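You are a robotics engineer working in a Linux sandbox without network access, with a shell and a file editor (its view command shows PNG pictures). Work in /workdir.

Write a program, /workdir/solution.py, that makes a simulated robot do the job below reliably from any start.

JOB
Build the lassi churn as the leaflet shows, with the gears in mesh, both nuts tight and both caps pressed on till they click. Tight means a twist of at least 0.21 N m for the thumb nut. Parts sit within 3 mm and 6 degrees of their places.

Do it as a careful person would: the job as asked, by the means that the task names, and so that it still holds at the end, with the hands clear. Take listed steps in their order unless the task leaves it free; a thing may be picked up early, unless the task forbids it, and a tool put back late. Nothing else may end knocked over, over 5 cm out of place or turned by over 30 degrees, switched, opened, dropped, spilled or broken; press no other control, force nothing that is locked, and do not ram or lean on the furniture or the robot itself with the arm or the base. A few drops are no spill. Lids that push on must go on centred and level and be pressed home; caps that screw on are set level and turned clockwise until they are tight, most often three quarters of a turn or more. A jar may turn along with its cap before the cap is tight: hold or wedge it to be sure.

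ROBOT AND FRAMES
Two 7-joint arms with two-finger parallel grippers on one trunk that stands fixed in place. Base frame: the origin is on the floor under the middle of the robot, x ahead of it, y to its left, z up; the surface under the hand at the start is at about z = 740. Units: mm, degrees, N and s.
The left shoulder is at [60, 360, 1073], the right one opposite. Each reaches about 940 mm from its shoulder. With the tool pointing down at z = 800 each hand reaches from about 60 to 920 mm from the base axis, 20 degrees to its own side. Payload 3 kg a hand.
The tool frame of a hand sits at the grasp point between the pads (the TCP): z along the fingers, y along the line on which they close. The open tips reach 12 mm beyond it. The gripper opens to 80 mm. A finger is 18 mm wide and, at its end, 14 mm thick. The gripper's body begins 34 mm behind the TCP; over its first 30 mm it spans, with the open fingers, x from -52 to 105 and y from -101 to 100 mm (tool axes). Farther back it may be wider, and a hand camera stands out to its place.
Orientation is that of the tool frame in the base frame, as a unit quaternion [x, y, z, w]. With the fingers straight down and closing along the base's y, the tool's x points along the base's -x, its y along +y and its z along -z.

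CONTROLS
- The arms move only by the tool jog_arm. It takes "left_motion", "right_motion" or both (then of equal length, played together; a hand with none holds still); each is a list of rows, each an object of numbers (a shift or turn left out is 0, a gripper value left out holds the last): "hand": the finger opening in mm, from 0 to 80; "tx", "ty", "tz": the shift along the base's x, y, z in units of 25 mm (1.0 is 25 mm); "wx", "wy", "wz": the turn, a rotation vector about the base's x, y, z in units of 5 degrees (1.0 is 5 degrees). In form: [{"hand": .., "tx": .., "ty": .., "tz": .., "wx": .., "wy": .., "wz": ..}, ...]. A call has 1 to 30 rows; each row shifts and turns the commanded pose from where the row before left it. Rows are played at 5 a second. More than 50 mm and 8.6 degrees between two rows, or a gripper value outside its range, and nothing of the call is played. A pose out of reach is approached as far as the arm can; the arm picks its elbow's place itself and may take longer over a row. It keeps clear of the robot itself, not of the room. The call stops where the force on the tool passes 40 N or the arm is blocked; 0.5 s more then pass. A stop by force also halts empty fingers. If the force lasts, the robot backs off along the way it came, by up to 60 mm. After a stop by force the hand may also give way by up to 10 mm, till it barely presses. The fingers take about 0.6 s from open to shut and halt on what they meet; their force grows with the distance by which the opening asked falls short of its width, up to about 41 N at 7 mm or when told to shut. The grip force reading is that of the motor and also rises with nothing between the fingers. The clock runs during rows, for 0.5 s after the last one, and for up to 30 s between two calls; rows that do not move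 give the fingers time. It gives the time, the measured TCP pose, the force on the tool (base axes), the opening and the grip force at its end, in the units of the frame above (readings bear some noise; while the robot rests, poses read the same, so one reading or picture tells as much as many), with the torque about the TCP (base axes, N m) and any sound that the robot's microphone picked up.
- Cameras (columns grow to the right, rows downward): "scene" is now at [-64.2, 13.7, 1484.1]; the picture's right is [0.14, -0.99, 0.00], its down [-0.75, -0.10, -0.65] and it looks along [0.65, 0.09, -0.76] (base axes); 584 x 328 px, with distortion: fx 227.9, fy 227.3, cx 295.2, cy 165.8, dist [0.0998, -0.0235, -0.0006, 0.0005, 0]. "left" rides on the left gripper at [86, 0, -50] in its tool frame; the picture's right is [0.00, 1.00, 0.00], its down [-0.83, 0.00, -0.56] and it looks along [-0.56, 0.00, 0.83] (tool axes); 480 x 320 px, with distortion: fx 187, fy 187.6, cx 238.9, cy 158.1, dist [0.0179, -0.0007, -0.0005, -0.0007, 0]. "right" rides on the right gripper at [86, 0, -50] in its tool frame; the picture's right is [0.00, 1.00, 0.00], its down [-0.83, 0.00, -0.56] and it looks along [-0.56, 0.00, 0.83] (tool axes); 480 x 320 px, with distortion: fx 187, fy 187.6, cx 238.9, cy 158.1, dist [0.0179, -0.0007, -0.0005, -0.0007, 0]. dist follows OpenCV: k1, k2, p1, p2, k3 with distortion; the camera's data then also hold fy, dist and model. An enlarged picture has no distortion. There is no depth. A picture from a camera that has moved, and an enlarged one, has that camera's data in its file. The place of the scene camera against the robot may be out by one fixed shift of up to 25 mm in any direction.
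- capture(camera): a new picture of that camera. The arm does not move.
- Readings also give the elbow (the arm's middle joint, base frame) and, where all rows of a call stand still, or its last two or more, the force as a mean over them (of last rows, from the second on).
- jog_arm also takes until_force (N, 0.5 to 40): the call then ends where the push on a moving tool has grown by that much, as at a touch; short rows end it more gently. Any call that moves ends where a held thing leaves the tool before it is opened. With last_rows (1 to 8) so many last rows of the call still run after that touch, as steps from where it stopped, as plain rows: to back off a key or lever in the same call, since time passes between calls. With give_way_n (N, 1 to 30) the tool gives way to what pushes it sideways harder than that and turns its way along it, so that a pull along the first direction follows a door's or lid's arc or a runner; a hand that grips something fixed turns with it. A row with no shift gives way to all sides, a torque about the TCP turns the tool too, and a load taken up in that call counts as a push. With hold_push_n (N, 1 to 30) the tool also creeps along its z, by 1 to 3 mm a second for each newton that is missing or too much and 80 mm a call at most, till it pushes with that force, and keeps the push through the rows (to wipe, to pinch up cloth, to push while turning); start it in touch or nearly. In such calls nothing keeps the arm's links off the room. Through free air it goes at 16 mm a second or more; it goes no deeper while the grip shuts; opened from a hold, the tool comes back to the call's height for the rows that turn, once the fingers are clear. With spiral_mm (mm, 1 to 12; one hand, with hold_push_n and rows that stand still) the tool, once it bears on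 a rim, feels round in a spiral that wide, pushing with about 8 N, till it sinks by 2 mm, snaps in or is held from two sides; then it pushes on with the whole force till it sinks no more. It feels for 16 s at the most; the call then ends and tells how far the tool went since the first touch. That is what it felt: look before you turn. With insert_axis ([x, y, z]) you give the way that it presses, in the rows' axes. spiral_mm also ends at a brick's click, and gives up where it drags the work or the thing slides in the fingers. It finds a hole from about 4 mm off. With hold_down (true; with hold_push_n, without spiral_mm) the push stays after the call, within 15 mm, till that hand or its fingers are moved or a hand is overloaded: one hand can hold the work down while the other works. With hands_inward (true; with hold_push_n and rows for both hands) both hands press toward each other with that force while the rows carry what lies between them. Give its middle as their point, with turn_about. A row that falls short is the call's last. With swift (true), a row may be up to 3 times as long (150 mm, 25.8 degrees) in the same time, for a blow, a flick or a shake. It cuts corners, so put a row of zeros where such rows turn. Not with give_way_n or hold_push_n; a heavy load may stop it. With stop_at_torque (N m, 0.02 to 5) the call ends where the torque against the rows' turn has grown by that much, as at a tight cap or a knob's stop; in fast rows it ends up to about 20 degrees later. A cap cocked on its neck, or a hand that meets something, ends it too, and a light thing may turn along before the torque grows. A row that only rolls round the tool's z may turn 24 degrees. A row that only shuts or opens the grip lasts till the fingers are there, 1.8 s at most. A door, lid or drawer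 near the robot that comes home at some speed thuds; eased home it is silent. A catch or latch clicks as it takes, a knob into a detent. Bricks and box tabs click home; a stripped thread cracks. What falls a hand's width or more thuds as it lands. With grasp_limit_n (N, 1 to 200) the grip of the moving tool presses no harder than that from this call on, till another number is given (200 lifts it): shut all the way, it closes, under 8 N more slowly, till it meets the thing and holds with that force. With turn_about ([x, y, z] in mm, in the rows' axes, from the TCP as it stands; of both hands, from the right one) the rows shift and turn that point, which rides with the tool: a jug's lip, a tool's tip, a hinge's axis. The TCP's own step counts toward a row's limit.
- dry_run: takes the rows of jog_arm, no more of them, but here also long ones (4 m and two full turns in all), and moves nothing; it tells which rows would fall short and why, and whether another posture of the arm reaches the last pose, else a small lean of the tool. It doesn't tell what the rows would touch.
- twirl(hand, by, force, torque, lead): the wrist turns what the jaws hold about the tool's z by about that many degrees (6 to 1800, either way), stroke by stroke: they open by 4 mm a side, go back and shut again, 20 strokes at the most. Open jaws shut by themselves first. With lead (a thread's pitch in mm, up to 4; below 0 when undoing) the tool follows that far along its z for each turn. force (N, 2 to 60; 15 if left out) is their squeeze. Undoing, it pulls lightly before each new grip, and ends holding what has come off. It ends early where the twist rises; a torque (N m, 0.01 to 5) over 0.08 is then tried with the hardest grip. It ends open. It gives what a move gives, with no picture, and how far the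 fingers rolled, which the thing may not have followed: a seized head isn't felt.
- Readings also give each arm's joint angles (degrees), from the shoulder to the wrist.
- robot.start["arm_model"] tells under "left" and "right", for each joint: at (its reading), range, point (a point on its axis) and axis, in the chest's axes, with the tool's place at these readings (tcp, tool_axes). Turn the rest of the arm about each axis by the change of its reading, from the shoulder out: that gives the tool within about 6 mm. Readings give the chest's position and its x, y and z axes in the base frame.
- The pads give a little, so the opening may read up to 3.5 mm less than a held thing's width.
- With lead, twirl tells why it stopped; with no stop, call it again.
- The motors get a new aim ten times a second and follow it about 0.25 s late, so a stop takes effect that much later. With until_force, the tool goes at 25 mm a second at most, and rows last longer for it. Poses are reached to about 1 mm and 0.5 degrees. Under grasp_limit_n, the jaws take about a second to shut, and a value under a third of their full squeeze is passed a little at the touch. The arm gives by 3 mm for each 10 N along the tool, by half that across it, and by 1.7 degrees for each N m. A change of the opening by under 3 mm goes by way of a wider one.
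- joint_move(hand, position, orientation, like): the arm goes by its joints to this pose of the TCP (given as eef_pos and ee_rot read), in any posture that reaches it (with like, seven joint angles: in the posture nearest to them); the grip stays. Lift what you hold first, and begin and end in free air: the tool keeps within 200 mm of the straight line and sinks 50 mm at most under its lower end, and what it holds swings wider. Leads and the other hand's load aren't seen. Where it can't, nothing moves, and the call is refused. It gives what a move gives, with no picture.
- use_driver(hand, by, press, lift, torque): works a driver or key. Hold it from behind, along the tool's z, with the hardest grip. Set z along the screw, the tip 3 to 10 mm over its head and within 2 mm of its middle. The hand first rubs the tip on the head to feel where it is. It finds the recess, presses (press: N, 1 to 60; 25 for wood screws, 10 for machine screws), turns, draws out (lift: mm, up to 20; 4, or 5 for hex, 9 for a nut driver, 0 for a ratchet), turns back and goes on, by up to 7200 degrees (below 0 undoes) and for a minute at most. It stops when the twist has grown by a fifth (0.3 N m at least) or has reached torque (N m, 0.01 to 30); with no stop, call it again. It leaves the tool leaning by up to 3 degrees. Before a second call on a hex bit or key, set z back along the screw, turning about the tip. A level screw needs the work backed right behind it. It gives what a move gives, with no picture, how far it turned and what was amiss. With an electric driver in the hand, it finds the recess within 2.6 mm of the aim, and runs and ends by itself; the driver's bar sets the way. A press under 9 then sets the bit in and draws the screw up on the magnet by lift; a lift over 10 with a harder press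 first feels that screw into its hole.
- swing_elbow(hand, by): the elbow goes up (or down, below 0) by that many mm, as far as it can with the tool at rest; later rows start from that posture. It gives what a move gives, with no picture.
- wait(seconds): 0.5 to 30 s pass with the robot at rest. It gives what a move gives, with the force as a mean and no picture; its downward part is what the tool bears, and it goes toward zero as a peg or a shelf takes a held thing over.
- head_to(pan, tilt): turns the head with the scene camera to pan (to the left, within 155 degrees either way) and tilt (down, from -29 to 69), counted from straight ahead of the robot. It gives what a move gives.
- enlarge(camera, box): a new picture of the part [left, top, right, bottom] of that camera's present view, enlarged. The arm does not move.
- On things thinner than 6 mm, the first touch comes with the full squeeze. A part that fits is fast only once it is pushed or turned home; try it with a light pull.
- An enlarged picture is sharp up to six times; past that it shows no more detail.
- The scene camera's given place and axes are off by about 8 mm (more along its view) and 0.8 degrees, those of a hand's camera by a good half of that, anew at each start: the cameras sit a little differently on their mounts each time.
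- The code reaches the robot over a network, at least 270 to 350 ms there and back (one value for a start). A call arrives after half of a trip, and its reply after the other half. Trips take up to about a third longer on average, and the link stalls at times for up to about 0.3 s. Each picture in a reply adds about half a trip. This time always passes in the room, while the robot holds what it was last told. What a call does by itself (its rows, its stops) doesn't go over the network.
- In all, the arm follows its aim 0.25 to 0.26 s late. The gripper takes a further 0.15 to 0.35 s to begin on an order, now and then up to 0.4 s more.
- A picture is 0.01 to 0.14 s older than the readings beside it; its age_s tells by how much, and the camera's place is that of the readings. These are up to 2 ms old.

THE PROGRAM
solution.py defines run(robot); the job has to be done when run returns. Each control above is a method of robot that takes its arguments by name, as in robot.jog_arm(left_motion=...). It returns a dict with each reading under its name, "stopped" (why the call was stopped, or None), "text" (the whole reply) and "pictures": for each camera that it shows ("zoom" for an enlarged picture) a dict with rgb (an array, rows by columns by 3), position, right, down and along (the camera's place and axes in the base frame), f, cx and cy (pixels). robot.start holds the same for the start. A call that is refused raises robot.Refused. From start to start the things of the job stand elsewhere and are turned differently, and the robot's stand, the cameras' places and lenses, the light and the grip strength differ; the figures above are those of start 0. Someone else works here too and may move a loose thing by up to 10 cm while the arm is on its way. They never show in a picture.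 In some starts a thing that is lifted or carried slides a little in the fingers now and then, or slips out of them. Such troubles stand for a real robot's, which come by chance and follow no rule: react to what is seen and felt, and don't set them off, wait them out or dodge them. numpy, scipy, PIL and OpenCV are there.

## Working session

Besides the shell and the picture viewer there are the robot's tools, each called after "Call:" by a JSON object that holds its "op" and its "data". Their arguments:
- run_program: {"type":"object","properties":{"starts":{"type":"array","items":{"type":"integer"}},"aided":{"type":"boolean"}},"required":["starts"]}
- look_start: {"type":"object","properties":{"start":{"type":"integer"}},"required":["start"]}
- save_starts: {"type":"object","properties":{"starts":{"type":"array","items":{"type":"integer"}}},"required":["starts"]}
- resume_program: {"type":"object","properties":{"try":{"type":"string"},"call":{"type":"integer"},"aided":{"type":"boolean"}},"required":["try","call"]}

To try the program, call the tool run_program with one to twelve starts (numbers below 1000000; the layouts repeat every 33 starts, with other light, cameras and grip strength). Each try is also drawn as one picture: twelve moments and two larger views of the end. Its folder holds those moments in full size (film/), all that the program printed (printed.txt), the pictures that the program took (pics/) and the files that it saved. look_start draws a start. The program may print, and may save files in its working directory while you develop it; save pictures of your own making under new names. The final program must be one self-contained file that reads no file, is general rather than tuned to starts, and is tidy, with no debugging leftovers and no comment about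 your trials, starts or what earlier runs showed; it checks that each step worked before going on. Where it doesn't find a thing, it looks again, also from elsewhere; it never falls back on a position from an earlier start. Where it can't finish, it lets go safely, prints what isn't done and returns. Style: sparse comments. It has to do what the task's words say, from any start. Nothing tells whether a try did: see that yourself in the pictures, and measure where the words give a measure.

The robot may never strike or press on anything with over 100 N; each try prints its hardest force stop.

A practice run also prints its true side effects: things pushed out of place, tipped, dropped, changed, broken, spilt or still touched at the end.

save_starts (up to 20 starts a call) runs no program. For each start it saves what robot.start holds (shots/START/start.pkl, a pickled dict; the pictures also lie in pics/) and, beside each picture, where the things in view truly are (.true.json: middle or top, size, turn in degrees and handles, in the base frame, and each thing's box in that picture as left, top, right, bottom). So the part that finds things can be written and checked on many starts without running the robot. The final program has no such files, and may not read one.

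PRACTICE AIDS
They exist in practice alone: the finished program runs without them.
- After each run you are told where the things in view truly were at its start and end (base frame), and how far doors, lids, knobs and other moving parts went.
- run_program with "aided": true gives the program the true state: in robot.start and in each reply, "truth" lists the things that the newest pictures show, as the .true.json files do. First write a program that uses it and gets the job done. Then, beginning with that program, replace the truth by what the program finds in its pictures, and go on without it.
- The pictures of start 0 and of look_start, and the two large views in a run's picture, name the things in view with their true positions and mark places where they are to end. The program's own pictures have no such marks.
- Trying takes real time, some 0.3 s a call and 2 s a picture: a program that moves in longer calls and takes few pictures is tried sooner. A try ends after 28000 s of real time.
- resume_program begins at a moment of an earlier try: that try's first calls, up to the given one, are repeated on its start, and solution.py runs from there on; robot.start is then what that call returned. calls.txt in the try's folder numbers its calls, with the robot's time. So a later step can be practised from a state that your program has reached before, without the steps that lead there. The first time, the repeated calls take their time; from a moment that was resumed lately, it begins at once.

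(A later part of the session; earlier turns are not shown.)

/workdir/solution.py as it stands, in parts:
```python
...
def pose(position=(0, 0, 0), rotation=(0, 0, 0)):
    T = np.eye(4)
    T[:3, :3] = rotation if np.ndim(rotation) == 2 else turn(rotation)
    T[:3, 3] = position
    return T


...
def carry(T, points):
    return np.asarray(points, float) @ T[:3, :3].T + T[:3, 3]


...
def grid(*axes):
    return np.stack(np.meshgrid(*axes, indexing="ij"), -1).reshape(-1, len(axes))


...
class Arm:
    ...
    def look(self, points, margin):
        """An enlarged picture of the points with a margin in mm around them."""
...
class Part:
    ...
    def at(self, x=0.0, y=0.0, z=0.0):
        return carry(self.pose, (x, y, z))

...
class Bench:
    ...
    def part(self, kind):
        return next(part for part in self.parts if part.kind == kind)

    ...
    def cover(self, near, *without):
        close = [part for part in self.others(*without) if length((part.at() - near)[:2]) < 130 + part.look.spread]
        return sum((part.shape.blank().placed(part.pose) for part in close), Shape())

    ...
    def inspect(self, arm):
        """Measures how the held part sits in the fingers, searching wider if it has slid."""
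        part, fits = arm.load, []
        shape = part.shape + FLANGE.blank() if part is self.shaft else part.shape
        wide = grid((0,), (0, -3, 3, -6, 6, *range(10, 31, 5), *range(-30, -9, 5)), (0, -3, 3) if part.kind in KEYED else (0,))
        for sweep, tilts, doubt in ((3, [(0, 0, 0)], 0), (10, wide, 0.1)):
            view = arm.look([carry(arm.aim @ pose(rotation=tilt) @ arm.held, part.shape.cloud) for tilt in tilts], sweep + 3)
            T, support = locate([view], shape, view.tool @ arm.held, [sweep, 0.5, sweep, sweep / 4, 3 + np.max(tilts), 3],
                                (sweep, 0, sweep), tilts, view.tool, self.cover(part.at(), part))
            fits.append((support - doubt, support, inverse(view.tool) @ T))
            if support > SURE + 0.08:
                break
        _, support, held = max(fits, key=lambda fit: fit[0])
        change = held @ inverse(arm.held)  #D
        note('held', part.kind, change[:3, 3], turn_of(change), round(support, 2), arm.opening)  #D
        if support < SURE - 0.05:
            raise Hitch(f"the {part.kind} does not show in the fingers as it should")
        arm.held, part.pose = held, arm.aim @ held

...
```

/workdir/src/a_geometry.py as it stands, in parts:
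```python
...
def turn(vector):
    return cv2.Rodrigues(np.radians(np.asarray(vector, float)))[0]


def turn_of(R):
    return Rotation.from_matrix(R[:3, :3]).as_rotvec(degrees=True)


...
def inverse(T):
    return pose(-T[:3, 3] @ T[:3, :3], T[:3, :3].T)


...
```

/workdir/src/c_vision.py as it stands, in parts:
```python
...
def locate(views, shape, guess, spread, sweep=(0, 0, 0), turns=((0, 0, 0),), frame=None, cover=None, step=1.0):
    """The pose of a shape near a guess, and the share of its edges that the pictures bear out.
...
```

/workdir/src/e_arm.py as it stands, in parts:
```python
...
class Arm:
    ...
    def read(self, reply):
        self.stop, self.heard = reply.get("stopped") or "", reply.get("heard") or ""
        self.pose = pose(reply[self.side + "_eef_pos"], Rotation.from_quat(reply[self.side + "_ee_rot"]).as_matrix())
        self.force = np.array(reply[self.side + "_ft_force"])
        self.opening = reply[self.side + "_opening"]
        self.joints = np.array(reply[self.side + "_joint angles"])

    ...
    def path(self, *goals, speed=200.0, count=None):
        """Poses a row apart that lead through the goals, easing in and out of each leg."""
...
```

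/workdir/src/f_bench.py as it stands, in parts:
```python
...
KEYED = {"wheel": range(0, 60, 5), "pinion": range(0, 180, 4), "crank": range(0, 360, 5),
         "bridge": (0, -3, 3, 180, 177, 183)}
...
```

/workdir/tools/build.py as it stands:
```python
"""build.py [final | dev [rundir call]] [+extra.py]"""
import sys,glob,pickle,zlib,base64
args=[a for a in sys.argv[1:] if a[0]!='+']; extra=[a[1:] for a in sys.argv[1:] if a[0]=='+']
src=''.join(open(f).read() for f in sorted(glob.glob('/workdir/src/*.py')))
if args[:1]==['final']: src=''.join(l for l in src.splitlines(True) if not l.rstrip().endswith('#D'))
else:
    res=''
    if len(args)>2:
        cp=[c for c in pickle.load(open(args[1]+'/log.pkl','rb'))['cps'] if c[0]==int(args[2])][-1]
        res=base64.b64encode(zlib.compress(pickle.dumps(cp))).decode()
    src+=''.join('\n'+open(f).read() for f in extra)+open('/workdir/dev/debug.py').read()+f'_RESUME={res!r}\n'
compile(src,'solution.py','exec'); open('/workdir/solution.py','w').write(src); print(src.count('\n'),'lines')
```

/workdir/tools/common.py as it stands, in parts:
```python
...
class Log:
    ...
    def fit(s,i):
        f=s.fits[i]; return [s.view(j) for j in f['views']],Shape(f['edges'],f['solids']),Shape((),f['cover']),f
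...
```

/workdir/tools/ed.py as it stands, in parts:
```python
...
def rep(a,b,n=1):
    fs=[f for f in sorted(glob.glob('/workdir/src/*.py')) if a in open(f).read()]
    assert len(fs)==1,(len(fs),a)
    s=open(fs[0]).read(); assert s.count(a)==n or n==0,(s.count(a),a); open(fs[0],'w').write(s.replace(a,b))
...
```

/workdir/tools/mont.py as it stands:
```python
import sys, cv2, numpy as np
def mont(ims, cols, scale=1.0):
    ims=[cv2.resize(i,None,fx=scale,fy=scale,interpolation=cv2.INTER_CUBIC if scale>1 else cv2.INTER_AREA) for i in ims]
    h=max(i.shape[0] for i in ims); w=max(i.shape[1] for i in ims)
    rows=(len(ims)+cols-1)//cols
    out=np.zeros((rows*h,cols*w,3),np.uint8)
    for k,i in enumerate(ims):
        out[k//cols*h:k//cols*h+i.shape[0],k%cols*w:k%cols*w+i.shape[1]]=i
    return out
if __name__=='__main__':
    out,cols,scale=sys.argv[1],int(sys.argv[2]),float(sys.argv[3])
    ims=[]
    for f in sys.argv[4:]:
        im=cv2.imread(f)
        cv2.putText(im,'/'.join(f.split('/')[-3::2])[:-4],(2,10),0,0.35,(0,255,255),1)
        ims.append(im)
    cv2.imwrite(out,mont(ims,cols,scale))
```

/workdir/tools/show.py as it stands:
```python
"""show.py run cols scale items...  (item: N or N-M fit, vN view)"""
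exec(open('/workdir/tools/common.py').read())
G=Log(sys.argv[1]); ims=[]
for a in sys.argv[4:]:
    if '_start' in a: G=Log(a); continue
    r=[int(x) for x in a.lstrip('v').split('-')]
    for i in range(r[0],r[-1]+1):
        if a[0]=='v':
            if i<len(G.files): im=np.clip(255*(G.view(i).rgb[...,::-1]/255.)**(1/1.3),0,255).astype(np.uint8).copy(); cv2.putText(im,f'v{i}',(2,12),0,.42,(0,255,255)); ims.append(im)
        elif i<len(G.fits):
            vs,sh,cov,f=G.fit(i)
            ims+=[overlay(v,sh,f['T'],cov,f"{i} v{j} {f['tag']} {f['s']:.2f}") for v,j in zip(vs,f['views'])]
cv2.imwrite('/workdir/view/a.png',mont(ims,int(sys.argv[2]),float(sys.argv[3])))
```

```bash
cd /workdir && cat tools/n; tools/n 026_start66 36 18 | cut -c1-230; echo ......; tools/n 026_start66 120 60 | cut -c1-200
```

```text
#!/bin/bash
# n run [from-call] [lines]
grep -v '^\. ' /workdir/runs/$1/notes.txt | awk -v f=${2:-0} '{c=substr($1,2)+0} /^\[/{on=(c>=f)} on' | grep -v '^  ' | head -${3:-200} | sed 's/  */ /g; s/\.0,/,/g; s/\.0\]/]/g' | cut -c1-170
[39 72s] fit6 fit_mount [436.3 22.8 739.7] 0.0 tilt 0.0 d [ 0.8 1.8 -0.3] 0.96
[39 72s] fit7 fit_mount [435.9 22.1 739.7] 0.0 tilt 0.0 d [ 0.4 1.1 -0.3] 0.98
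[39 72s] fit8 fit_mount [435.5 22.4 740.1] 0.0 tilt 0.0 d [-0. 1.3 0.1] 0.98
[39 72s] cal left [-0.1 0.2 -0.1] [ 0.1 0. -0. ] [0.2 0. 0. ] 0.96 [435.8 22.6 739.7]
[39 72s] fit9 calibrate_on_base [435.8 22.7 740. ] 6.7 tilt 0.0 d [-0. 0. 0.] 0.95
[39 72s] === checkpoint ['pot']
[39 72s] grasp pot left [720. 364. 816. 0. 0. -40.] 2.5 24.5 (0, 0, 0, 0) 0.2
[41 82s] fit10 sight pot [753.5 402.1 740.1] 0.0 tilt 0.0 d [2. 0.6 0.1] 0.77
[41 82s] grasp pot left [722. 364.6 816. 0. 0. -40. ] 2.5 24.5 (0, 0, 0, 0) 0.2
[43 86s] fit11 sight pot [754.1 401.8 740. ] 0.0 tilt 0.0 d [ 0.6 -0.3 -0. ] 0.87
[44 89s] TROUBLE the fingers met something on their way to the pot
[45 92s] grasp pot left [785.6 439.3 816. 0. 0. -40. ] 2.5 24.5 (1, 0, 0, 0) 0.3
[47 94s] fit12 sight pot [754.2 402.2 740.2] 0.0 tilt 0.0 d [0. 0.4 0.2] 0.85
[47 94s] grasp pot left [785.7 439.7 816. 0. 0. -40. ] 2.5 24.5 (1, 0, 0, 0) 0.3
[49 98s] fit13 sight pot [754.3 402.1 740.1] 0.0 tilt 0.0 d [ 0.2 -0. 0.1] 0.85
[51 102s] gripped pot 3.3 [0.1 0.4 0.3]
[52 102s] fit14 inspect pot [755.2 401.8 739.4] 0.3 tilt 0.3 d [ 0.7 -0.2 -1.5] 0.79
[52 102s] held pot [-0.4 0.5 1.6] [ 0.2 0. -0.3] 0.79 3.3
......
[120 232s] fit39 sight wheel [447. 435.9 739.9] 10.5 tilt 0.0 d [ 0.5 -0.1 -0.1] 0.93
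[122 236s] gripped wheel 21.0 [ 0. 0. -0.4]
[123 236s] fit40 inspect wheel [446.5 435.2 740.1] 10.6 tilt 0.1 d [-0.5 0.4 0.2] 0.86
[123 236s] held wheel [ 0.7 -0. -0.2] [ 0.2 -0.2 -0.1] 0.86 21.0
[126 243s] fit41 sight_shaft shaft [439.9 19.9 924.9] 48.5 tilt 2.2 d [ 4.1 -3.6 -0.1] 0.83
[127 243s] fit42 inspect wheel [434.9 -38.3 950.1] -12.2 tilt 0.2 d [ 0.3 -0.2 -0.8] 0.3
[128 243s] fit43 inspect wheel [435. -38.2 950. ] -14.0 tilt 0.4 d [ 0.3 -0.2 -0.8] 0.38
[128 243s] held wheel [-0.4 0. 0.8] [-0.3 0.3 0.5] 0.3 20.7
[128 243s] TROUBLE the wheel does not show in the fingers as it should
[128 243s] set down wheel [ 600. -123. 740.] 0 [ 600.2 -123.7 762.3 0.2 0. -79.5] 0.1
[130 248s] fit44 inspect wheel [ 599.5 -124.1 773.5] -20.1 tilt 0.4 d [ 0.2 -0.2 -0.7] 0.35
[131 248s] fit45 inspect wheel [ 599.5 -124.2 773.5] -21.8 tilt 0.5 d [ 0.3 -0.2 -0.8] 0.42
[131 248s] held wheel [-0.4 0. 0.7] [-0.3 0.3 0.6] 0.35 20.7
[132 254s] lowered wheel 0 [ 3. -0.5 0.5] [ 0.3 -0.4 3.1] False
[134 257s] grasp wheel right [ 600. -123. 762.5 0. 0. 80.5] 22 44 (0, 0, 0, 100) 3.0
[137 268s] fit46 sight wheel [ 605. -123.9 740. ] 31.2 tilt 0.0 d [ 5. -0.9 0. ] 0.9
[137 268s] grasp wheel right [ 605. -123.9 762.5 0. 0. 71.2] 22 44 (0, 0, 0, 40) 0.0
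[139 272s] fit47 sight wheel [ 605.5 -123.5 740. ] 31.1 tilt 0.0 d [0.5 0.4 0. ] 0.86
[141 276s] gripped wheel 20.9 [-0.4 -0.2 0.4]
[142 276s] fit48 inspect wheel [ 605.4 -123.3 740.1] 31.2 tilt 0.1 d [ 0.1 0.4 -0.3] 0.84
[142 276s] held wheel [-0.4 -0. 0.3] [-0. 0.1 0.2] 0.84 20.9
[145 282s] fit49 sight_shaft shaft [439.9 19.2 924.9] 49.1 tilt 2.1 d [ 4.2 -4.3 -0.1] 0.76
[146 282s] fit50 inspect wheel [437. 82.4 948. ] 48.8 tilt 0.2 d [-0. 0.4 -2.1] 0.31
[147 282s] fit51 inspect wheel [437.3 78.2 950.3] 52.4 tilt 5.5 d [ 0.4 -3.8 0.2] 0.42
[147 282s] held wheel [ 1.7 0. -0.1] [ 1. 5.2 -4. ] 0.42 20.7
[147 282s] TROUBLE the wheel does not show in the fingers as it should
[148 282s] fit52 sight_shaft shaft [440. 19.2 924.9] -10.7 tilt 2.0 d [ 4.2 -4.3 -0.1] 0.75
[149 282s] fit53 inspect wheel [436.9 82.5 948. ] 48.8 tilt 0.2 d [-0. 0.4 -2.1] 0.31
[150 282s] fit54 inspect wheel [437.3 78.2 950.3] 52.3 tilt 5.5 d [ 0.4 -3.8 0.2] 0.43
[150 282s] held wheel [ 1.8 0. -0.1] [ 1. 5.2 -3.9] 0.43 20.7
[150 282s] TROUBLE the wheel does not show in the fingers as it should
[150 282s] set down wheel [ 600. -123. 740.] 0 [ 599.8 -123.4 762.8 0.1 -0. 71.3] 0.1
[152 290s] fit55 inspect wheel [ 598.5 -121.7 771.1] 31.6 tilt 0.6 d [ 0.5 1.7 -2.8] 0.26
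[153 290s] fit56 inspect wheel [ 598.6 -122.4 771.1] 35.3 tilt 5.1 d [ 0.7 1.1 -2.7] 0.46
[153 290s] held wheel [-3.1 0.4 2.8] [ 1.5 4.9 -4.4] 0.46 20.7
[154 296s] lowered wheel 0 [ 0.1 0.6 -0.2] [0.1 0.4 0.8] True
[156 299s] grasp wheel right [ 600. -123. 762.5 0. 0. 71.1] 22 44 (0, 0, 0, 40) 0.0
[158 302s] fit57 sight wheel [ 599.6 -126.3 740. ] 35.8 tilt 0.0 d [-0.4 -3.3 0. ] 0.86
[158 302s] grasp wheel right [ 599.6 -126.3 762.5 0. 0. 75.8] 22 44 (0, 0, 0, 40) 0.0
[160 305s] fit58 sight wheel [ 600. -125.6 740. ] 35.7 tilt 0.0 d [ 0.4 0.8 -0. ] 0.85
[162 310s] gripped wheel 20.8 [-0.7 0.6 0.7]
[163 310s] fit59 inspect wheel [ 600.4 -125.5 740.3] 35.7 tilt 0.0 d [-0. -0. 0.7] 0.84
[163 310s] held wheel [-0. -0. -0.7] [-0.2 0.1 0.1] 0.84 20.8
[166 316s] fit60 sight_shaft shaft [439.8 19.1 924.9] 49.5 tilt 1.9 d [ 4. -4.5 -0.1] 0.78
[167 316s] fit61 inspect wheel [432.9 82.6 945.5] 52.2 tilt 0.3 d [ 0.2 0.3 -3.6] 0.89
[167 316s] held wheel [-0.2 -0.1 3.6] [ 0.2 -0.4 -3. ] 0.89 20.1
[169 319s] fit62 inspect wheel [443.7 19.3 937.3] 49.6 tilt 2.4 d [-0.1 0. -0. ] 0.89
[169 319s] held wheel [0. 0.1 0. ] [-0. -0.1 -0.1] 0.89 20.2
[170 323s] lowered wheel 180 [ 0.4 0.8 -2.4] [-0.1 -0.2 0.3] False
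[171 326s] lowered wheel 162 [-0.1 2.1 -3. ] [-0.2 -0.1 0. ] False
[172 330s] lowered wheel 130 [-0.5 1.2 -3.1] [-0.3 0.4 -0.1] False
[175 333s] fit63 confirm wheel [436.2 22. 787.5] 48.9 tilt 0.3 d [ 0.7 -1.9 -0.5] 0.86
[175 333s] === checkpoint ['spacer']
[175 333s] grasp spacer left [550.5 415. 754. 0. 0. -40. ] 20 42 (0, 0, 0, 0) 3.0
[176 335s] unwind right [ 13.4 2.9 32.7 125.2 -2.1 52.4 -39.2]
[177 337s] unwound [ 31.8 2.4 14.1 125.3 -0.9 52.4 -40.2]
[180 346s] fit64 sight spacer [552.4 415.1 740. ] 0.0 tilt 0.0 d [ 1.9 0.1 -0. ] 0.91
[180 346s] grasp spacer left [552.4 415.1 754. 0. 0. -40. ] 20 42 (0, 0, 0, 0) 0.0
[182 349s] fit65 sight spacer [552.8 415.1 739.9] 0.0 tilt 0.0 d [ 0.4 -0. -0.1] 0.91
[184 354s] gripped spacer 18.8 [-0.5 -0.1 0.6]
```

```bash
cd /workdir && tools/n 026_start62 200 70 | cut -c1-170
```

```text
[200 386s] gripped bridge 35.6 [0.3 0.1 0.4]
[201 386s] fit75 inspect bridge [752.9 109.8 739.4] -69.3 tilt 0.0 d [-0.3 -0.4 -0.5] 0.86
[201 386s] held bridge [-0.3 -0.1 0.5] [0.1 0. 0.3] 0.86 35.6
[204 392s] fit76 sight_mark rod [465.4 17.7 902. ] 0.0 tilt 0.0 d [-0.5 -0.1 -0. ] 0.8
[206 395s] fit77 sight_mark rod [404.1 228.4 902. ] 0.0 tilt 0.0 d [ 0.5 -0.3 -0. ] 0.86
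[207 395s] fit78 inspect bridge [464.6 110.7 949.7] -73.6 tilt 0.2 d [-0. 0. -0.1] 0.87
[207 395s] held bridge [ 0.1 -0. 0.1] [ 0. -0. -0.] 0.87 35.6
[209 398s] fit79 inspect bridge [434.7 122.4 936.9] -73.6 tilt 0.1 d [ 0. 0. -0.] 0.86
[209 398s] held bridge [-0. 0. 0.] [-0. 0. -0.] 0.86 35.6
[210 403s] lowered bridge 157 [ 0.5 -1.8 3.9] [-0.4 1.4 -1.5] True
[212 406s] lowered bridge 157 [ 0.7 -1.7 4.9] [ 1. -0.7 0. ] True
[214 407s] fit80 inspect bridge [435.2 121.1 905.4] -73.6 tilt 0.1 d [-0. 0.1 -0. ] 0.84
[214 407s] held bridge [ 0. -0. -0.1] [ 0. 0.1 -0. ] 0.84 35.6
[215 410s] lowered bridge 157 [ 0.3 -1.2 1.4] [ 0.2 0.3 -0.3] True
[216 412s] lowered bridge 134 [ 0.4 -1.1 24.2] [0.5 0.1 0.4] True
[218 415s] lowered bridge 134 [ 0. -0.4 23.7] [-0.3 0.1 0.9] True
[220 416s] fit81 inspect bridge [436.7 121.4 898.7] -73.9 tilt 2.8 d [ 0.3 -0.4 -2.6] 0.62
[220 416s] held bridge [-1.3 -0. 0.5] [ 0. 2.7 -0.2] 0.62 35.6
[221 418s] lowered bridge 134 [-0.4 -1.8 22.9] [-0.7 -0.3 -0.4] True
[223 421s] lowered bridge 134 [ 1. -1.8 23.3] [ 0. -3. -0.4] True
[225 424s] lowered bridge 134 [ 1.2 -1.9 23.1] [ 0.5 -0.5 0.3] True
[227 428s] lowered bridge 134 [ 0.5 -1.3 11.6] [ 0.3 0.6 -1.6] True
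[229 430s] lowered bridge 134 [-0.7 -0.5 15.2] [-0.6 0.1 -0.4] True
[231 431s] fit82 inspect bridge [435.8 122.8 890.6] -73.7 tilt 4.2 d [-0.5 1.5 -2.9] 0.82
[231 431s] held bridge [ 0.1 0. -0.6] [0.1 4.3 0.1] 0.82 35.6
[232 434s] lowered bridge 134 [-2.2 -0.2 14.7] [ 0.2 0.8 -0.5] True
[234 437s] lowered bridge 134 [-2.2 -0.4 13.7] [-5.7 -1.1 1.2] True
[236 440s] lowered bridge 134 [-1.4 -1.4 16.1] [-3.1 -3.9 -0.8] True
[238 443s] lowered bridge 134 [-0.2 -1.2 13.9] [-0.1 -3.4 -0.4] True
[240 446s] lowered bridge 134 [-0.5 -0.4 14.8] [-0.6 0.3 -0.1] True
[242 447s] fit83 inspect bridge [434. 124.1 892.1] -73.7 tilt 0.5 d [ 0.2 0.1 -0.4] 0.87
[242 447s] held bridge [-0.1 0.1 -0. ] [ 0. 0.5 -0.2] 0.87 35.6
[243 449s] lowered bridge 134 [-0.2 -0.3 13.8] [0.4 0.6 0.7] True
[245 452s] lowered bridge 134 [-0.6 0.4 16. ] [-0.3 1.1 -1.3] True
[246 453s] TROUBLE the bridge does not go into its place
[249 458s] fit84 sight_mark rod [465.7 18.3 902. ] 0.0 tilt 0.0 d [-0.2 0.5 -0. ] 0.81
[251 461s] fit85 sight_mark rod [403.9 229.5 902. ] 0.0 tilt 0.0 d [ 0.3 0.7 -0. ] 0.92
[252 461s] fit86 inspect bridge [435.5 109. 948.2] -73.7 tilt 0.1 d [-0. -0.1 -0.1] 0.86
[252 461s] held bridge [-0. -0. 0.1] [0.1 0. 0. ] 0.86 35.6
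[254 463s] fit87 inspect bridge [434.4 125.1 936.5] -73.4 tilt 0.4 d [-0. 0. -0.] 0.86
[254 463s] held bridge [ 0. 0. -0.] [ 0. 0. -0.] 0.86 35.6
[255 468s] lowered bridge 157 [ 0.3 -0.8 -2.7] [ 0.2 -0.3 -1. ] False
[256 472s] lowered bridge 134 [ 0.1 -1.3 -0.6] [-0.4 -1. 0.1] True
[259 475s] fit88 confirm bridge [434.8 123.5 873.3] -73.9 tilt 0.2 d [-0. -0.4 -0.7] 0.79
[259 475s] === checkpoint ['nut']
[259 475s] grasp nut right [ 514.5 -218. 755.5 0. 0. 60. ] 28 50 (0, 0, 0, 0) 3.0
[262 484s] fit89 sight nut [ 514.5 -218.1 740. ] 0.0 tilt 0.0 d [ 0. -0.1 0. ] 0.87
[262 484s] grasp nut right [ 514.5 -218.1 755.5 0. 0. 60. ] 28 50 (0, 0, 0, 0) 0.0
[264 488s] fit90 sight nut [ 515.3 -218. 740.3] 0.0 tilt 0.0 d [0.7 0.1 0.3] 0.88
[266 493s] gripped nut 26.9 [-1.3 -0.5 0.6]
[267 493s] fit91 inspect nut [ 515.7 -219. 740.7] -0.1 tilt 0.1 d [-0.8 -1.4 0.5] 0.91
[267 493s] held nut [ 1.6 0. -0.5] [ 0.1 0.1 -0. ] 0.91 26.9
[270 499s] fit92 sight_mark rod [466. 16.4 902. ] 0.0 tilt 0.0 d [ 0.1 -1.4 -0. ] 0.81
[271 499s] fit93 inspect nut [466.4 77.6 947.9] 22.4 tilt 0.5 d [ 0. 0.2 -0.1] 0.88
[271 499s] held nut [-0.2 -0. 0.1] [ 0. 0.1 -0. ] 0.88 26.9
[273 502s] fit94 inspect nut [465.5 15.6 914.5] 22.5 tilt 0.3 d [-0. -0.2 0.1] 0.9
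[273 502s] held nut [ 0.2 0. -0.1] [0. 0.1 0. ] 0.9 26.9
[274 506s] lowered nut 157 [-0.2 0.6 -1.2] [-0.6 -0.5 0. ] True
[275 569s] reply twirl {'fingers rolled': 1040, 'strokes': 7}
[275 569s] twirl [465.2 16.6 907.1 -0.2 -0.4 -58.5] [ 0. -0.2 0. ] 42.3 [ 38.2 14.4 4.8 126.4 -2.7 39.1 103.4]
[277 571s] fit95 sight_nut nut [465.6 16.7 892.5] 22.5 tilt 0.2 d [0.7 1.6 0.4] 0.88
[279 634s] reply twirl {'fingers rolled': 900, 'strokes': 6}
[279 634s] twirl [465.2 16.3 903.9 -0.2 -0.4 -59.1] [ 0.3 -0.3 -0.3] 41.9 [ 37.9 14.7 5.1 126.5 -2.7 38.8 104. ]
[281 635s] fit96 sight_nut nut [465.6 16.4 889.5] 0.0 tilt 0.2 d [0.4 0.1 1.1] 0.88
[283 701s] reply twirl {'fingers rolled': 352, 'strokes': 8}
[283 701s] twirl the twist at the wrist rose to the torque asked for [463.9 16.5 903.9 -0.2 -0. 91.3] [ 0.9 -0.7 -0.1] 41.8 [ 17.8 16.1 25.3 126.5 -10.9 39.5 -40.6]
[284 701s] fit97 sight_nut nut [464.3 14.3 888.6] -0.0 tilt 0.1 d [ 0.4 -2.2 0.2] 0.95
[287 706s] fit98 find_churn [434.4 119.6 740. ] -74.0 tilt 0.0 d [-0.4 -3.7 0. ] 0.77
[287 706s] === checkpoint ['nut']
[287 706s] grasp nut right [574.5 -74. 755.5 0. 0. 30. ] 28 50 (0, 0, 0, 0) 2.9
```

```bash
cd /workdir && OMP_NUM_THREADS=1 python3 tools/show.py 026_start66 3 0.6 40 42 43 48 50 51
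```

```text
(no output)
```

View /workdir/view/a.png

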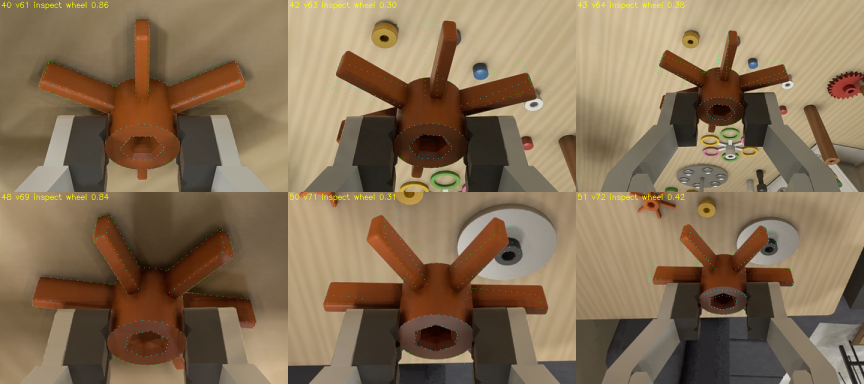

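```bash
cd /workdir && tools/n 026_start66 362 52 | cut -c1-140; echo ....; tools/n 026_start91 84 14 | cut -c1-140; cat tools/rep.py | head -40
```

```text
[363 1022s] fit134 sight collar [ 497.5 -156.1 740.1] 0.0 tilt 0.0 d [0.1 0.9 0.1] 0.84
[365 1027s] gripped collar 22.7 [-0.1 0.2 -0.6]
[366 1027s] fit135 inspect collar [ 498.4 -156.9 740.8] -0.2 tilt 0.2 d [ 0.1 -1.1 0.9] 0.79
[366 1027s] held collar [ 1.1 0. -0.9] [-0.1 0.1 0. ] 0.79 22.7
[369 1034s] fit136 sight_mark axle [486.2 28.1 924. ] 0.0 tilt 0.0 d [ 1. -1. 0.] 0.76
[370 1034s] fit137 inspect collar [544.3 59.6 951.7] -76.8 tilt 0.5 d [ 0.6 0.1 -0.3] 0.87
[370 1034s] held collar [-0.6 -0.1 0.3] [ 0. 0.3 -0.1] 0.87 22.7
[372 1037s] fit138 inspect collar [485.5 26.8 934.9] -77.4 tilt 0.3 d [-0.1 -0. 0. ] 0.85
[372 1037s] held collar [ 0.1 -0. -0. ] [-0. -0.1 -0. ] 0.85 22.7
[373 1040s] lowered collar 179 [ 1. 0. -1.9] [-0.9 0. 0.2] False
[374 1042s] lowered collar 148 [ 1.1 -0.5 28.7] [ 0.2 0.2 -0.5] True
[376 1045s] lowered collar 148 [ 1. 0.2 28.7] [1. 0. 0.8] True
[378 1046s] fit139 inspect collar [487.5 26.4 920.9] -77.4 tilt 0.3 d [-0.2 0. 0.1] 0.84
[378 1046s] held collar [ 0.1 0.1 -0.1] [-0. 0.2 0. ] 0.84 22.9
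[379 1048s] lowered collar 148 [ 0.2 1.3 28.6] [-3.5 -1.3 1.4] True
[381 1051s] lowered collar 148 [-0.3 1.8 28.6] [-0.3 0.3 0.3] True
[383 1054s] lowered collar 148 [ 0.9 0.6 28.6] [ 0.8 -1.3 -0.2] True
[385 1057s] lowered collar 148 [ 1.3 0.8 28.7] [ 0.5 0.2 -0.1] True
[387 1060s] lowered collar 148 [ 0.1 0.9 28.7] [0.4 0.8 0.3] True
[389 1061s] fit140 inspect collar [487.2 26.1 919.8] -77.3 tilt 1.0 d [-0. 0. -0.] 0.86
[389 1061s] held collar [-0.2 0. 0.1] [-0. 1.1 0. ] 0.86 22.9
[390 1063s] lowered collar 148 [-0.8 0.3 28.6] [-0.7 -0.1 1. ] True
[392 1066s] lowered collar 148 [-0.6 -0.2 28.5] [ 0. -1.2 0.3] True
[394 1069s] lowered collar 148 [-0.1 0.2 28.6] [-0.8 -0.2 0.7] True
[396 1072s] lowered collar 148 [ 1.2 0.2 28.4] [-0.3 -0.3 -0.3] True
[398 1074s] lowered collar 148 [ 0.5 1.1 28.6] [0.2 0.3 0.2] True
[400 1075s] fit141 inspect collar [485.5 29.2 921.8] -77.3 tilt 1.0 d [-0. -0.1 0. ] 0.81
[400 1075s] held collar [-0.2 -0.1 0. ] [-0. 1.1 -0. ] 0.81 22.9
[401 1078s] lowered collar 148 [-0.5 0.6 28.4] [ 1.5 -0.8 0.5] True
[403 1081s] lowered collar 148 [-0.2 -0.2 28.7] [0.1 0.4 0.8] True
[404 1082s] TROUBLE the collar does not go into its place
[407 1089s] fit142 sight_mark axle [485.4 27.9 924. ] 0.0 tilt 0.0 d [ 0.2 -1.3 0. ] 0.8
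[408 1089s] fit143 inspect collar [410.3 73.9 952.6] 66.7 tilt 0.2 d [-0.1 -0.1 0. ] 0.93
[408 1089s] held collar [-0.1 0.1 -0. ] [ 0.1 0. -0. ] 0.93 22.9
[410 1092s] fit144 inspect collar [486.3 27.3 934. ] 66.7 tilt 0.2 d [ 0.1 -0. 0. ] 0.88
[410 1092s] held collar [ 0.1 0. -0. ] [ 0. -0. -0.] 0.88 22.9
[411 1096s] lowered collar 179 [-1.6 0.5 -2.3] [0. 1.4 1.3] False
[412 1097s] lowered collar 148 [-1. 0.5 28.4] [0.7 0.1 1.6] True
[414 1100s] lowered collar 148 [-0.4 0.8 28. ] [ 0.2 -0.3 -0.3] True
[416 1101s] fit145 inspect collar [485.5 28.7 920.5] 66.7 tilt 0.1 d [ 0.1 -0. 0. ] 0.88
[416 1101s] held collar [ 0.1 0. -0. ] [ 0.1 0.1 -0. ] 0.88 22.9
[417 1104s] lowered collar 148 [-0.8 0.7 28.4] [-0.1 -0.2 1. ] True
[419 1106s] lowered collar 148 [-0.6 1.1 28.7] [0. 0.5 1.3] True
[421 1110s] lowered collar 148 [-1.5 1.1 28.4] [1.5 0.3 0.3] True
[423 1115s] lowered collar 148 [-0.5 1.5 0.3] [ 0.1 -0.4 -0.4] True
[426 1118s] fit146 confirm collar [486.8 28.2 889.5] 66.7 tilt 0.1 d [0.4 0.4 1.5] 0.68
[426 1118s] === checkpoint ['bush']
[426 1118s] grasp bush right [ 630. -215. 764.5 0. 0. 60. ] 23 45 (0, 0, 0, 0) 1.4
[428 1123s] fit147 sight bush [ 630.4 -214.4 740. ] 0.0 tilt 0.0 d [0.4 0.6 0. ] 0.84
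[428 1123s] grasp bush right [ 630.4 -214.4 764.5 0. 0. 60. ] 23 45 (0, 0, 0, 0) 1.4
[430 1127s] fit148 sight bush [ 631.1 -214.1 740.1] 0.0 tilt 0.0 d [0.7 0.2 0.1] 0.83
[432 1132s] gripped bush 21.3 [-0.4 -0.3 2.8]
....
[84 152s] fit29 inspect wheel [503.4 421.5 740.1] 15.8 tilt 0.3 d [ 0.3 -0.5 0.5] 0.86
[84 152s] held wheel [-0.7 0. -0.5] [ 0.4 0.3 -0.1] 0.86 20.9
[87 159s] fit30 sight_shaft shaft [560.1 57.1 925. ] -8.0 tilt 1.3 d [-3.1 2.9 -0. ] 0.72
[88 159s] fit31 inspect wheel [579.9 -6.7 949.9] -8.8 tilt 0.2 d [ 0.2 -0.7 -0.9] 0.31
[89 159s] fit32 inspect wheel [579.4 -6.1 950.3] -5.0 tilt 6.3 d [-0.3 -0.1 -0.5] 0.37
[89 159s] held wheel [-0.7 -0. 0.9] [ 0.1 -0.1 0.3] 0.31 20.7
[89 159s] TROUBLE the wheel does not show in the fingers as it should
[90 159s] fit33 sight_shaft shaft [560.2 57.1 925. ] -8.5 tilt 1.3 d [-3. 3. -0.] 0.74
[91 159s] fit34 inspect wheel [579.9 -6.7 949.9] -8.8 tilt 0.2 d [ 0.2 -0.7 -0.9] 0.31
[92 159s] fit35 inspect wheel [579.4 -6.1 950.3] -5.0 tilt 6.5 d [-0.3 -0.1 -0.5] 0.38
[92 159s] held wheel [-0.6 -0. 0.9] [ 0.1 -0.1 0.3] 0.31 20.7
[92 159s] TROUBLE the wheel does not show in the fingers as it should
[92 159s] set down wheel [ 439.9 -144.5 740.1] 0 [ 440.2 -143.8 762. -0.3 0.1 -104.2] 0.2
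[94 166s] fit36 inspect wheel [ 436.6 -145.7 771.2] -43.2 tilt 0.6 d [-0. -0.4 -0.8] 0.33
import pickle,sys
L=pickle.load(open(f'/workdir/runs/{sys.argv[1]}/log.pkl','rb'))
a,b=int(sys.argv[2]),int(sys.argv[3])
for c,n,kw,r in L['replies']:
    if a<=c<=b:
        print(c,n,kw,{k:v for k,v in r.items() if k!='text' and (len(sys.argv)<5 or not k.startswith(('left' if sys.argv[4]=='right' else 'right'))) and not any(x in k for x in('chest','head','elbow','joint','ee_rot'))})
```

```bash
cd /workdir && python3 - <<'E'
import pickle
L=pickle.load(open('runs/026_start66/log.pkl','rb'))
for c,n,kw,r in L['replies']:
    if 42<=c<=45: print(c,n,kw,{k:v for k,v in r.items() if k in('stopped','left_eef_pos','left_ft_force','left_opening','left_joint angles','heard')})
E
cat tools/show.py; cat tools/ed.py
```

```text
42 jog_arm {} {'stopped': None, 'left_eef_pos': [722.0, 362.4, 849.8], 'left_ft_force': [0.8, 0.6, 0.7], 'left_opening': 24.9, 'left_joint angles': [4.9, 35.9, -5.6, 101.2, 4.5, 43.0, -43.1]}
43 enlarge {'camera': 'left', 'box': [188, 74, 475, 265]} {'stopped': None}
44 jog_arm {'until_force': 8} {'stopped': None, 'left_eef_pos': [723.1, 364.0, 819.3], 'left_ft_force': [-0.3, 0.4, 0.2], 'left_opening': 24.9, 'left_joint angles': [4.4, 39.3, -5.2, 100.5, 4.7, 40.3, -43.3]}
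45 jog_arm {} {'stopped': None, 'left_eef_pos': [721.9, 364.1, 945.1], 'left_ft_force': [0.3, 0.2, -0.2], 'left_opening': 24.9, 'left_joint angles': [4.7, 27.1, -5.7, 99.9, 3.0, 53.0, -42.3]}
"""show.py run cols scale items...  (item: N or N-M fit, vN view)"""
exec(open('/workdir/tools/common.py').read())
G=Log(sys.argv[1]); ims=[]
for a in sys.argv[4:]:
    if '_start' in a: G=Log(a); continue
    r=[int(x) for x in a.lstrip('v').split('-')]
    for i in range(r[0],r[-1]+1):
        if a[0]=='v':
            if i<len(G.files): im=np.clip(255*(G.view(i).rgb[...,::-1]/255.)**(1/1.3),0,255).astype(np.uint8).copy(); cv2.putText(im,f'v{i}',(2,12),0,.42,(0,255,255)); ims.append(im)
        elif i<len(G.fits):
            vs,sh,cov,f=G.fit(i)
            ims+=[overlay(v,sh,f['T'],cov,f"{i} v{j} {f['tag']} {f['s']:.2f}") for v,j in zip(vs,f['views'])]
cv2.imwrite('/workdir/view/a.png',mont(ims,int(sys.argv[2]),float(sys.argv[3])))
import glob
def rep(a,b,n=1):
    fs=[f for f in sorted(glob.glob('/workdir/src/*.py')) if a in open(f).read()]
    assert len(fs)==1,(len(fs),a)
    s=open(fs[0]).read(); assert s.count(a)==n or n==0,(s.count(a),a); open(fs[0],'w').write(s.replace(a,b))
def redef(name,new):
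    """replace the def (function or method) of that name"""
    import re
    hits=[(f,m) for f in sorted(glob.glob('/workdir/src/*.py')) for m in re.finditer(r'^( *)def '+name+r'\(',open(f).read(),re.M)]
    assert len(hits)==1,(name,len(hits))
    f,m=hits[0]; s=open(f).read(); ind=len(m.group(1))
    e=re.compile(r'\n+(?= {0,%d}\S)|\n*\Z'%ind).search(s,m.end())
    new=new.strip('\n')
    open(f,'w').write(s[:m.start()]+new+s[e.start():] if new else s[:m.start()].rstrip('\n')+s[e.start():])
```

```bash
cd /workdir && cat tools/common.py | head -50; awk 'length>120' src/*.py | grep -v '#D$' | wc -l; awk 'length>120 {print FILENAME": "FNR": "length}' src/*.py | wc -l; python3 -m pyflakes --version; python3 -m pycodestyle --version; python3 -m vulture --version; python3 -m black --version
```

```text
import sys,glob,pickle,time,os
sys.path.insert(0,'/workdir/tools')
from mont import mont
for f in sorted(glob.glob('/workdir/src/*.py')): exec(compile(open(f).read(),f,'exec'))
np.set_printoptions(precision=2,suppress=True,linewidth=200)
def overlay(view,shape,T,cover=None,text='',gain=1.3,im=None):
    if im is None: im=np.clip(255*(view.rgb[...,::-1]/255.)**(1/gain),0,255).astype(np.uint8).copy()
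    c=(view.fingers+(cover or Shape())).placed(inverse(T)) if cover is not False else None
    tr=Trace(view,shape,inverse(view.camera)@T,c)
    for p,w in zip(tr.pixels,tr.weight): im[int(round(p[1])),int(round(p[0]))]=(0,255,0) if w>.7 else (255,255,0)
    cv2.putText(im,text,(2,12),0,.42,(0,255,255))
    return im
def xmount(x): return MOUNT@pose(x[:3],x[3:])
M0={'right':xmount(np.array([3.882,3.984,1.295,-0.543,-0.359,0.236])),'left':xmount(np.array([-2.231,-4.016,2.617,0.474,0.021,-0.053]))}
def padcal(E,side):
    vs=[View(e['pic'],MOUNT,80) for e in E if e['side']==side and e['tag'] in('padl','padr')]
    for v in vs: v.camera=MOUNT; v.fingers=Shape()
    T,s=locate(vs,open_pads(),np.eye(4),[8,8,8,.3,.3,.3],(16,14,16),step=1.5)
    return inverse(T)@MOUNT
def survey_views(d):
    E=pickle.load(open(d+'/pics.pkl','rb'))
    M={s:padcal(E,s) for s in('left','right')}
    return [View(e['pic'],M[e['side']],80) for e in E if e['tag']=='survey'],E
NAMES={'churn base':'base','churn pot':'pot','churn shaft':'shaft','paddle wheel':'wheel','paddle spacer':'spacer','pot lid':'lid','pillar':'pillar','bridge':'bridge','shaft bush':'bush','axle collar':'collar','small gear':'pinion','crank gear':'crank','thumb nut':'nut'}
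def truths(E):
    out={}
    for e in E:
        for t in e.get('truth') or []:
            if t['name'] in NAMES and not any(k[0]==NAMES[t['name']] and abs(k[1]-t['centre'][0])+abs(k[2]-t['centre'][1])<8 for k in out): out[(NAMES[t['name']],*t['centre'][:2])]=t['yaw']
    return out
def surveys():
    for d,(ps,tr) in pickle.load(open('/workdir/view/surveys.pkl','rb')).items():
        yield d,[View(p,m,80) for p,m in ps],tr
def note(*a,**k): pass
class Log:
    def __init__(s,d):
        s.d=d=d if '/' in d else glob.glob(f'/workdir/runs/{d}')[0]; s.L=pickle.load(open(d+'/log.pkl','rb')); s.fits=s.L['fits']
        s.files=sorted(glob.glob(d+'/pics/*_zoom.png'),key=lambda f:int(os.path.basename(f).split('_')[0]))[-len(s.L['views']):]
    def view(s,i):
        e=s.L['views'][i]; v=View(dict(e['pic'],rgb=cv2.imread(s.files[i])[...,::-1].copy()),e['mount'],e['opening']); v.e=e; return v
    def fit(s,i):
        f=s.fits[i]; return [s.view(j) for j in f['views']],Shape(f['edges'],f['solids']),Shape((),f['cover']),f
def dimfit(fn,m,groups,reaches=(4,3,2,1.2,.8,.5,.4),msig=5):
    """groups: (views,T,spread,cover); fits shape dims m and the poses"""
    m0=m=np.array(m,float); X=np.zeros((len(groups),6)); n=len(m)
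    for reach in reaches:
        sh=fn(m); dP=[(fn(m+.01*np.eye(n)[k]).edges[:,:3]-sh.edges[:,:3])/.01 for k in range(n)]
        from scipy.spatial import cKDTree; tree=cKDTree(sh.edges[:,:3])
        sig=np.concatenate([np.zeros(n)+msig]+[np.maximum(g[2],1e-4) for g in groups]); N=np.diag(sig**-2.); b=-np.r_[m-m0,X.ravel()]/sig**2; sup=[]
        for gi,(views,T0,spread,cover) in enumerate(groups):
18
24
python3.13: No module named pyflakes
python3.13: No module named pycodestyle
python3.13: No module named vulture
python3.13: No module named black
```

```bash
cd /workdir && cat > /tmp/t.py <<'E'
exec(open('/workdir/tools/common.py').read())
import time
for d in sorted(glob.glob('/workdir/runs/02[2-6]_start*')):
    if not os.path.exists(d+'/log.pkl'): continue
    G=Log(d)
    for i,f in enumerate(G.fits):
        kind=f['tag'].replace('inspect ','')
        if f['tag'].startswith('inspect') and kind in KEYED and f['args'][1][0]==10:
            vs,sh,cov,f=G.fit(i); v=vs[0]; held=inverse(v.tool)@f['guess']
            nods = (0, -3, 3, -6, 6, *range(10, 31, 5), *range(-30, -9, 5))
            wide=[turn_of(turn((0,n,0))@turn(y*held[:3,2])) for n in nods for y in range(-15,16,3) if abs(n*y)<=90]
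            t=time.time()
            T,s=locate(vs,sh,f['guess'],[10,.5,10,*(np.max(wide,0)+(2.5,3,3))],(10,0,10),wide,v.tool,cov)
            ch=inverse(v.tool)@T@inverse(held); c0=inverse(v.tool)@f['T']@inverse(held)
            print(d[-12:],i,kind,'old',round(float(f['s']),2),c0[:3,3].round(1),turn_of(c0).round(0),'new',round(float(s),2),ch[:3,3].round(1),turn_of(ch).round(0),round(time.time()-t,1))
E
OMP_NUM_THREADS=1 python3 /tmp/t.py
```

```text
/024_start26 87 bridge old 0.58 [ 0.2 -0.1 -0.4] [ 1. -0.  0.] new 0.58 [ 0.2 -0.1 -0.4] [ 1. -0.  0.] 0.5
/025_start30 77 bridge old 0.74 [ 0.9 -0.  -0.2] [ 0. -6. -0.] new 0.74 [ 0.9 -0.  -0.2] [ 0. -6. -0.] 0.6
026_start104 165 crank old 0.65 [-0.3 -0.2  0.2] [-0.  0. -3.] new 0.65 [-0.3 -0.2  0.2] [-0.  0. -3.] 1.5
/026_start66 43 wheel old 0.38 [-0.4 -0.   0.8] [-1.  0.  2.] new 0.83 [-0.2 -0.2  0.7] [-0.  0.  9.] 0.6
/026_start66 45 wheel old 0.42 [-0.4  0.   0.8] [-0.  0.  2.] new 0.85 [-0.2 -0.2  0.7] [-0.  0.  9.] 0.5
/026_start66 51 wheel old 0.42 [ 1.7  0.  -0.1] [ 1.  5. -4.] new 0.88 [-0.2 -0.2  2. ] [-0. -0. -8.] 0.7
/026_start66 54 wheel old 0.43 [ 1.8  0.  -0.1] [ 1.  5. -4.] new 0.88 [-0.2 -0.2  2. ] [-0. -0. -8.] 0.6
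/026_start66 56 wheel old 0.46 [-3.1  0.4  2.8] [ 2.  5. -4.] new 0.88 [-0.2 -0.2  2. ] [-0. -0. -9.] 0.5
/026_start70 86 bridge old 0.63 [ 0.7 -0.1 -1.7] [ 1. -5.  1.] new 0.62 [ 0.7 -0.1 -1.7] [ 1. -5.  1.] 0.7
/026_start91 32 wheel old 0.37 [-2.4  0.1  0.6] [ 1.  6. -3.] new 0.83 [-0.4 -0.1  0.8] [ -0.  -0. -10.] 0.8
/026_start91 35 wheel old 0.38 [-2.4  0.1  0.6] [ 1.  7. -3.] new 0.83 [-0.4 -0.1  0.8] [ -0.  -0. -10.] 0.8
/026_start91 37 wheel old 0.41 [-0.7 -0.1  1. ] [ 0.  0. -3.] new 0.86 [-0.5 -0.1  0.9] [ -0.  -0. -10.] 0.5
```

```bash
cd /workdir && cat > /tmp/e.py <<'E'
exec(open('/workdir/tools/ed.py').read())
rep('''        wide = grid((0,), (0, -3, 3, -6, 6, *range(10, 31, 5), *range(-30, -9, 5)), (0, -3, 3) if part.kind in KEYED else (0,))
        for sweep, tilts, doubt in ((3, [(0, 0, 0)], 0), (10, wide, 0.1)):
            view = arm.look([carry(arm.aim @ pose(rotation=tilt) @ arm.held, part.shape.cloud) for tilt in tilts], sweep + 3)
            T, support = locate([view], shape, view.tool @ arm.held, [sweep, 0.5, sweep, sweep / 4, 3 + np.max(tilts), 3],
                                (sweep, 0, sweep), tilts, view.tool, self.cover(part.at(), part))
''','''        nods = (0, -3, 3, -6, 6, *range(10, 31, 5), *range(-30, -9, 5))
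        yaws = range(-15, 16, 3) if part.kind in KEYED else (0,)
        wide = [turn_of(turn((0, nod, 0)) @ turn(yaw * arm.held[:3, 2]))
                for nod, yaw in product(nods, yaws) if abs(nod * yaw) <= 90]
        for sweep, turns, doubt in ((3, [(0, 0, 0)], 0), (10, wide, 0.1)):
            extent = [carry(arm.aim @ pose(rotation=rotation) @ arm.held, part.shape.cloud) for rotation in turns]
            view = arm.look(extent, sweep + 3)
            spread = np.r_[sweep, 0.5, sweep, np.max(turns, 0) + (sweep / 4, 3, 3)]
            T, support = locate([view], shape, view.tool @ arm.held, spread, (sweep, 0, sweep), turns, view.tool,
                                self.cover(part.at(), part))
''')
E
python3 /tmp/e.py; awk 'length>120 && !/#D$/ {print FILENAME":"FNR": "$0}' src/*.py
cat > tools/lint.py <<'E'
import ast,re,collections
s=open('/workdir/solution.py').read(); t=ast.parse(s)
use=collections.Counter()
for n in ast.walk(t):
    if isinstance(n,ast.Name) and isinstance(n.ctx,ast.Load): use[n.id]+=1
    if isinstance(n,ast.Attribute) and isinstance(n.ctx,ast.Load): use[n.attr]+=1
for n in ast.walk(t):
    if isinstance(n,(ast.FunctionDef,ast.ClassDef)) and not use[n.name] and not n.name.startswith('__'): print('unused def',n.name)
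    if isinstance(n,ast.alias) and not use[n.asname or n.name]: print('unused import',n.name)
    if isinstance(n,ast.Attribute) and isinstance(n.ctx,ast.Store) and not use[n.attr]: print('unused attr',n.attr)
    if isinstance(n,ast.FunctionDef):
        loads={m.id for m in ast.walk(n) if isinstance(m,ast.Name) and isinstance(m.ctx,ast.Load)}
        st={m.id for m in ast.walk(n) if isinstance(m,ast.Name) and isinstance(m.ctx,ast.Store)}|{a.arg for a in n.args.args}
        for x in st-loads-{'_','self'}: print('unused local',n.name,x)
for n in t.body:
    if isinstance(n,ast.Assign):
        for m in ast.walk(n):
            if isinstance(m,ast.Name) and isinstance(m.ctx,ast.Store) and not use[m.id]: print('unused global',m.id)
import builtins
defined={m.id for m in ast.walk(t) if isinstance(m,ast.Name) and isinstance(m.ctx,ast.Store)}|{m.name for m in ast.walk(t) if isinstance(m,(ast.FunctionDef,ast.ClassDef,ast.ExceptHandler))}|{m.arg for m in ast.walk(t) if isinstance(m,ast.arg)}|{m.asname or m.name for m in ast.walk(t) if isinstance(m,ast.alias)}
print('undefined',{m.id for m in ast.walk(t) if isinstance(m,ast.Name)}-defined-set(dir(builtins)))
print('long',[i+1 for i,l in enumerate(s.splitlines()) if len(l)>120],'trailing',[i+1 for i,l in enumerate(s.splitlines()) if l!=l.rstrip()])
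print('words',re.findall(r'\b(?:note|checkpoint|restore|log_view|open|pickle|truth|debug|trial run)\(',s))
E
python3 tools/build.py final; python3 tools/lint.py
```

```text
src/b_shapes.py:182:     "base": prism(rectangle(-134.8, 134.8, -67.3, 67.3), 0, 19.5, 6, 0.1) + RING + ROD.placed(pose((ROD_SPAN, 0, 0))).repeated(2),
src/d_chart.py:41:            "collar": (90,), "bush": (75, 90, 180), "pinion": (90, 118, 180), "blue cap": (90, 180), "red cap": (90, 180)}
src/d_chart.py:113:         return self.roundness(look.height, look.circles) - look.mismatch(self.around(colour, *look.band)) - 1.5 * crowded
src/d_chart.py:152:         for merit, centre in self.peaks(np.where(allowed, self.likeness(LOOKS[kind]), -9), 5 if kind in BOARDS else 1, 20):
src/e_arm.py:9: FOREARM_BALLS = np.array([(back, inward * (1 - back / 500)) for back in range(0, 251, 36) for inward in (0, 28, 56, 84)])
src/f_bench.py:15: WAISTS = {"shaft": (8.6, 50, 85, 112, 138), "wheel": (67.6, 4.5), "spacer": (20, 6), "pillar": (28, 56, 100), "nut": (28, 9.5),
src/f_bench.py:23: LEEWAY = {"crank": np.c_[np.r_[circle(32, 24), circle(18, 12)], np.full(36, 54)], "bridge": AXLE.cloud - (AXLE_SPAN, 0, 0)}
src/f_bench.py:25: BESIDE_TABLE = np.r_[grid(range(200, 900, 9), (42,), range(0, 110, 9)), grid(range(200, 900, 9), range(42, 150, 12), (110,))]
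src/f_bench.py:136:                     penalty = 1.5 * tilt_of(stance) + lean_of(stance @ inverse(held)) ** 2 / 100 + abs(height - self.height / 2) / 8
src/f_bench.py:178:         clouds += [carry(part.pose, LEEWAY[part.kind]) for part in self.others(*without) if part.kind in LEEWAY and not part.fitted]
src/f_bench.py:486:         turns = [turn_of(turn((*lean, 0)) @ turn((0, 0, yaw))) for lean in [(0, 0), *circle(2.8, 6)] for yaw in range(0, 60, 10)]
src/f_bench.py:575:         """Lowers the held part, trying small shifts or turns of the goal where it is held up; gives the one that went."""
src/f_bench.py:613:                 best = min(best, self.seat_chooser(part, spots)(arm, arm.held, arm.width, then), key=lambda option: option[0])
src/g_job.py:130:         """Takes the part from where it enters as far down as the hand goes with it; gives the pose that it has there."""
src/g_job.py:202:         T, support = locate([view], nut.shape, nut.pose, [3, 3, 4, 0.5, 0.5, 0], (6, 6, 6), cover=self.cover(nut.at(), nut))
1786 lines
unused def run
undefined set()
long [311, 566, 638, 677, 709, 932, 940, 942, 1052, 1094, 1395, 1480, 1518, 1666, 1736] trailing []
words []
```

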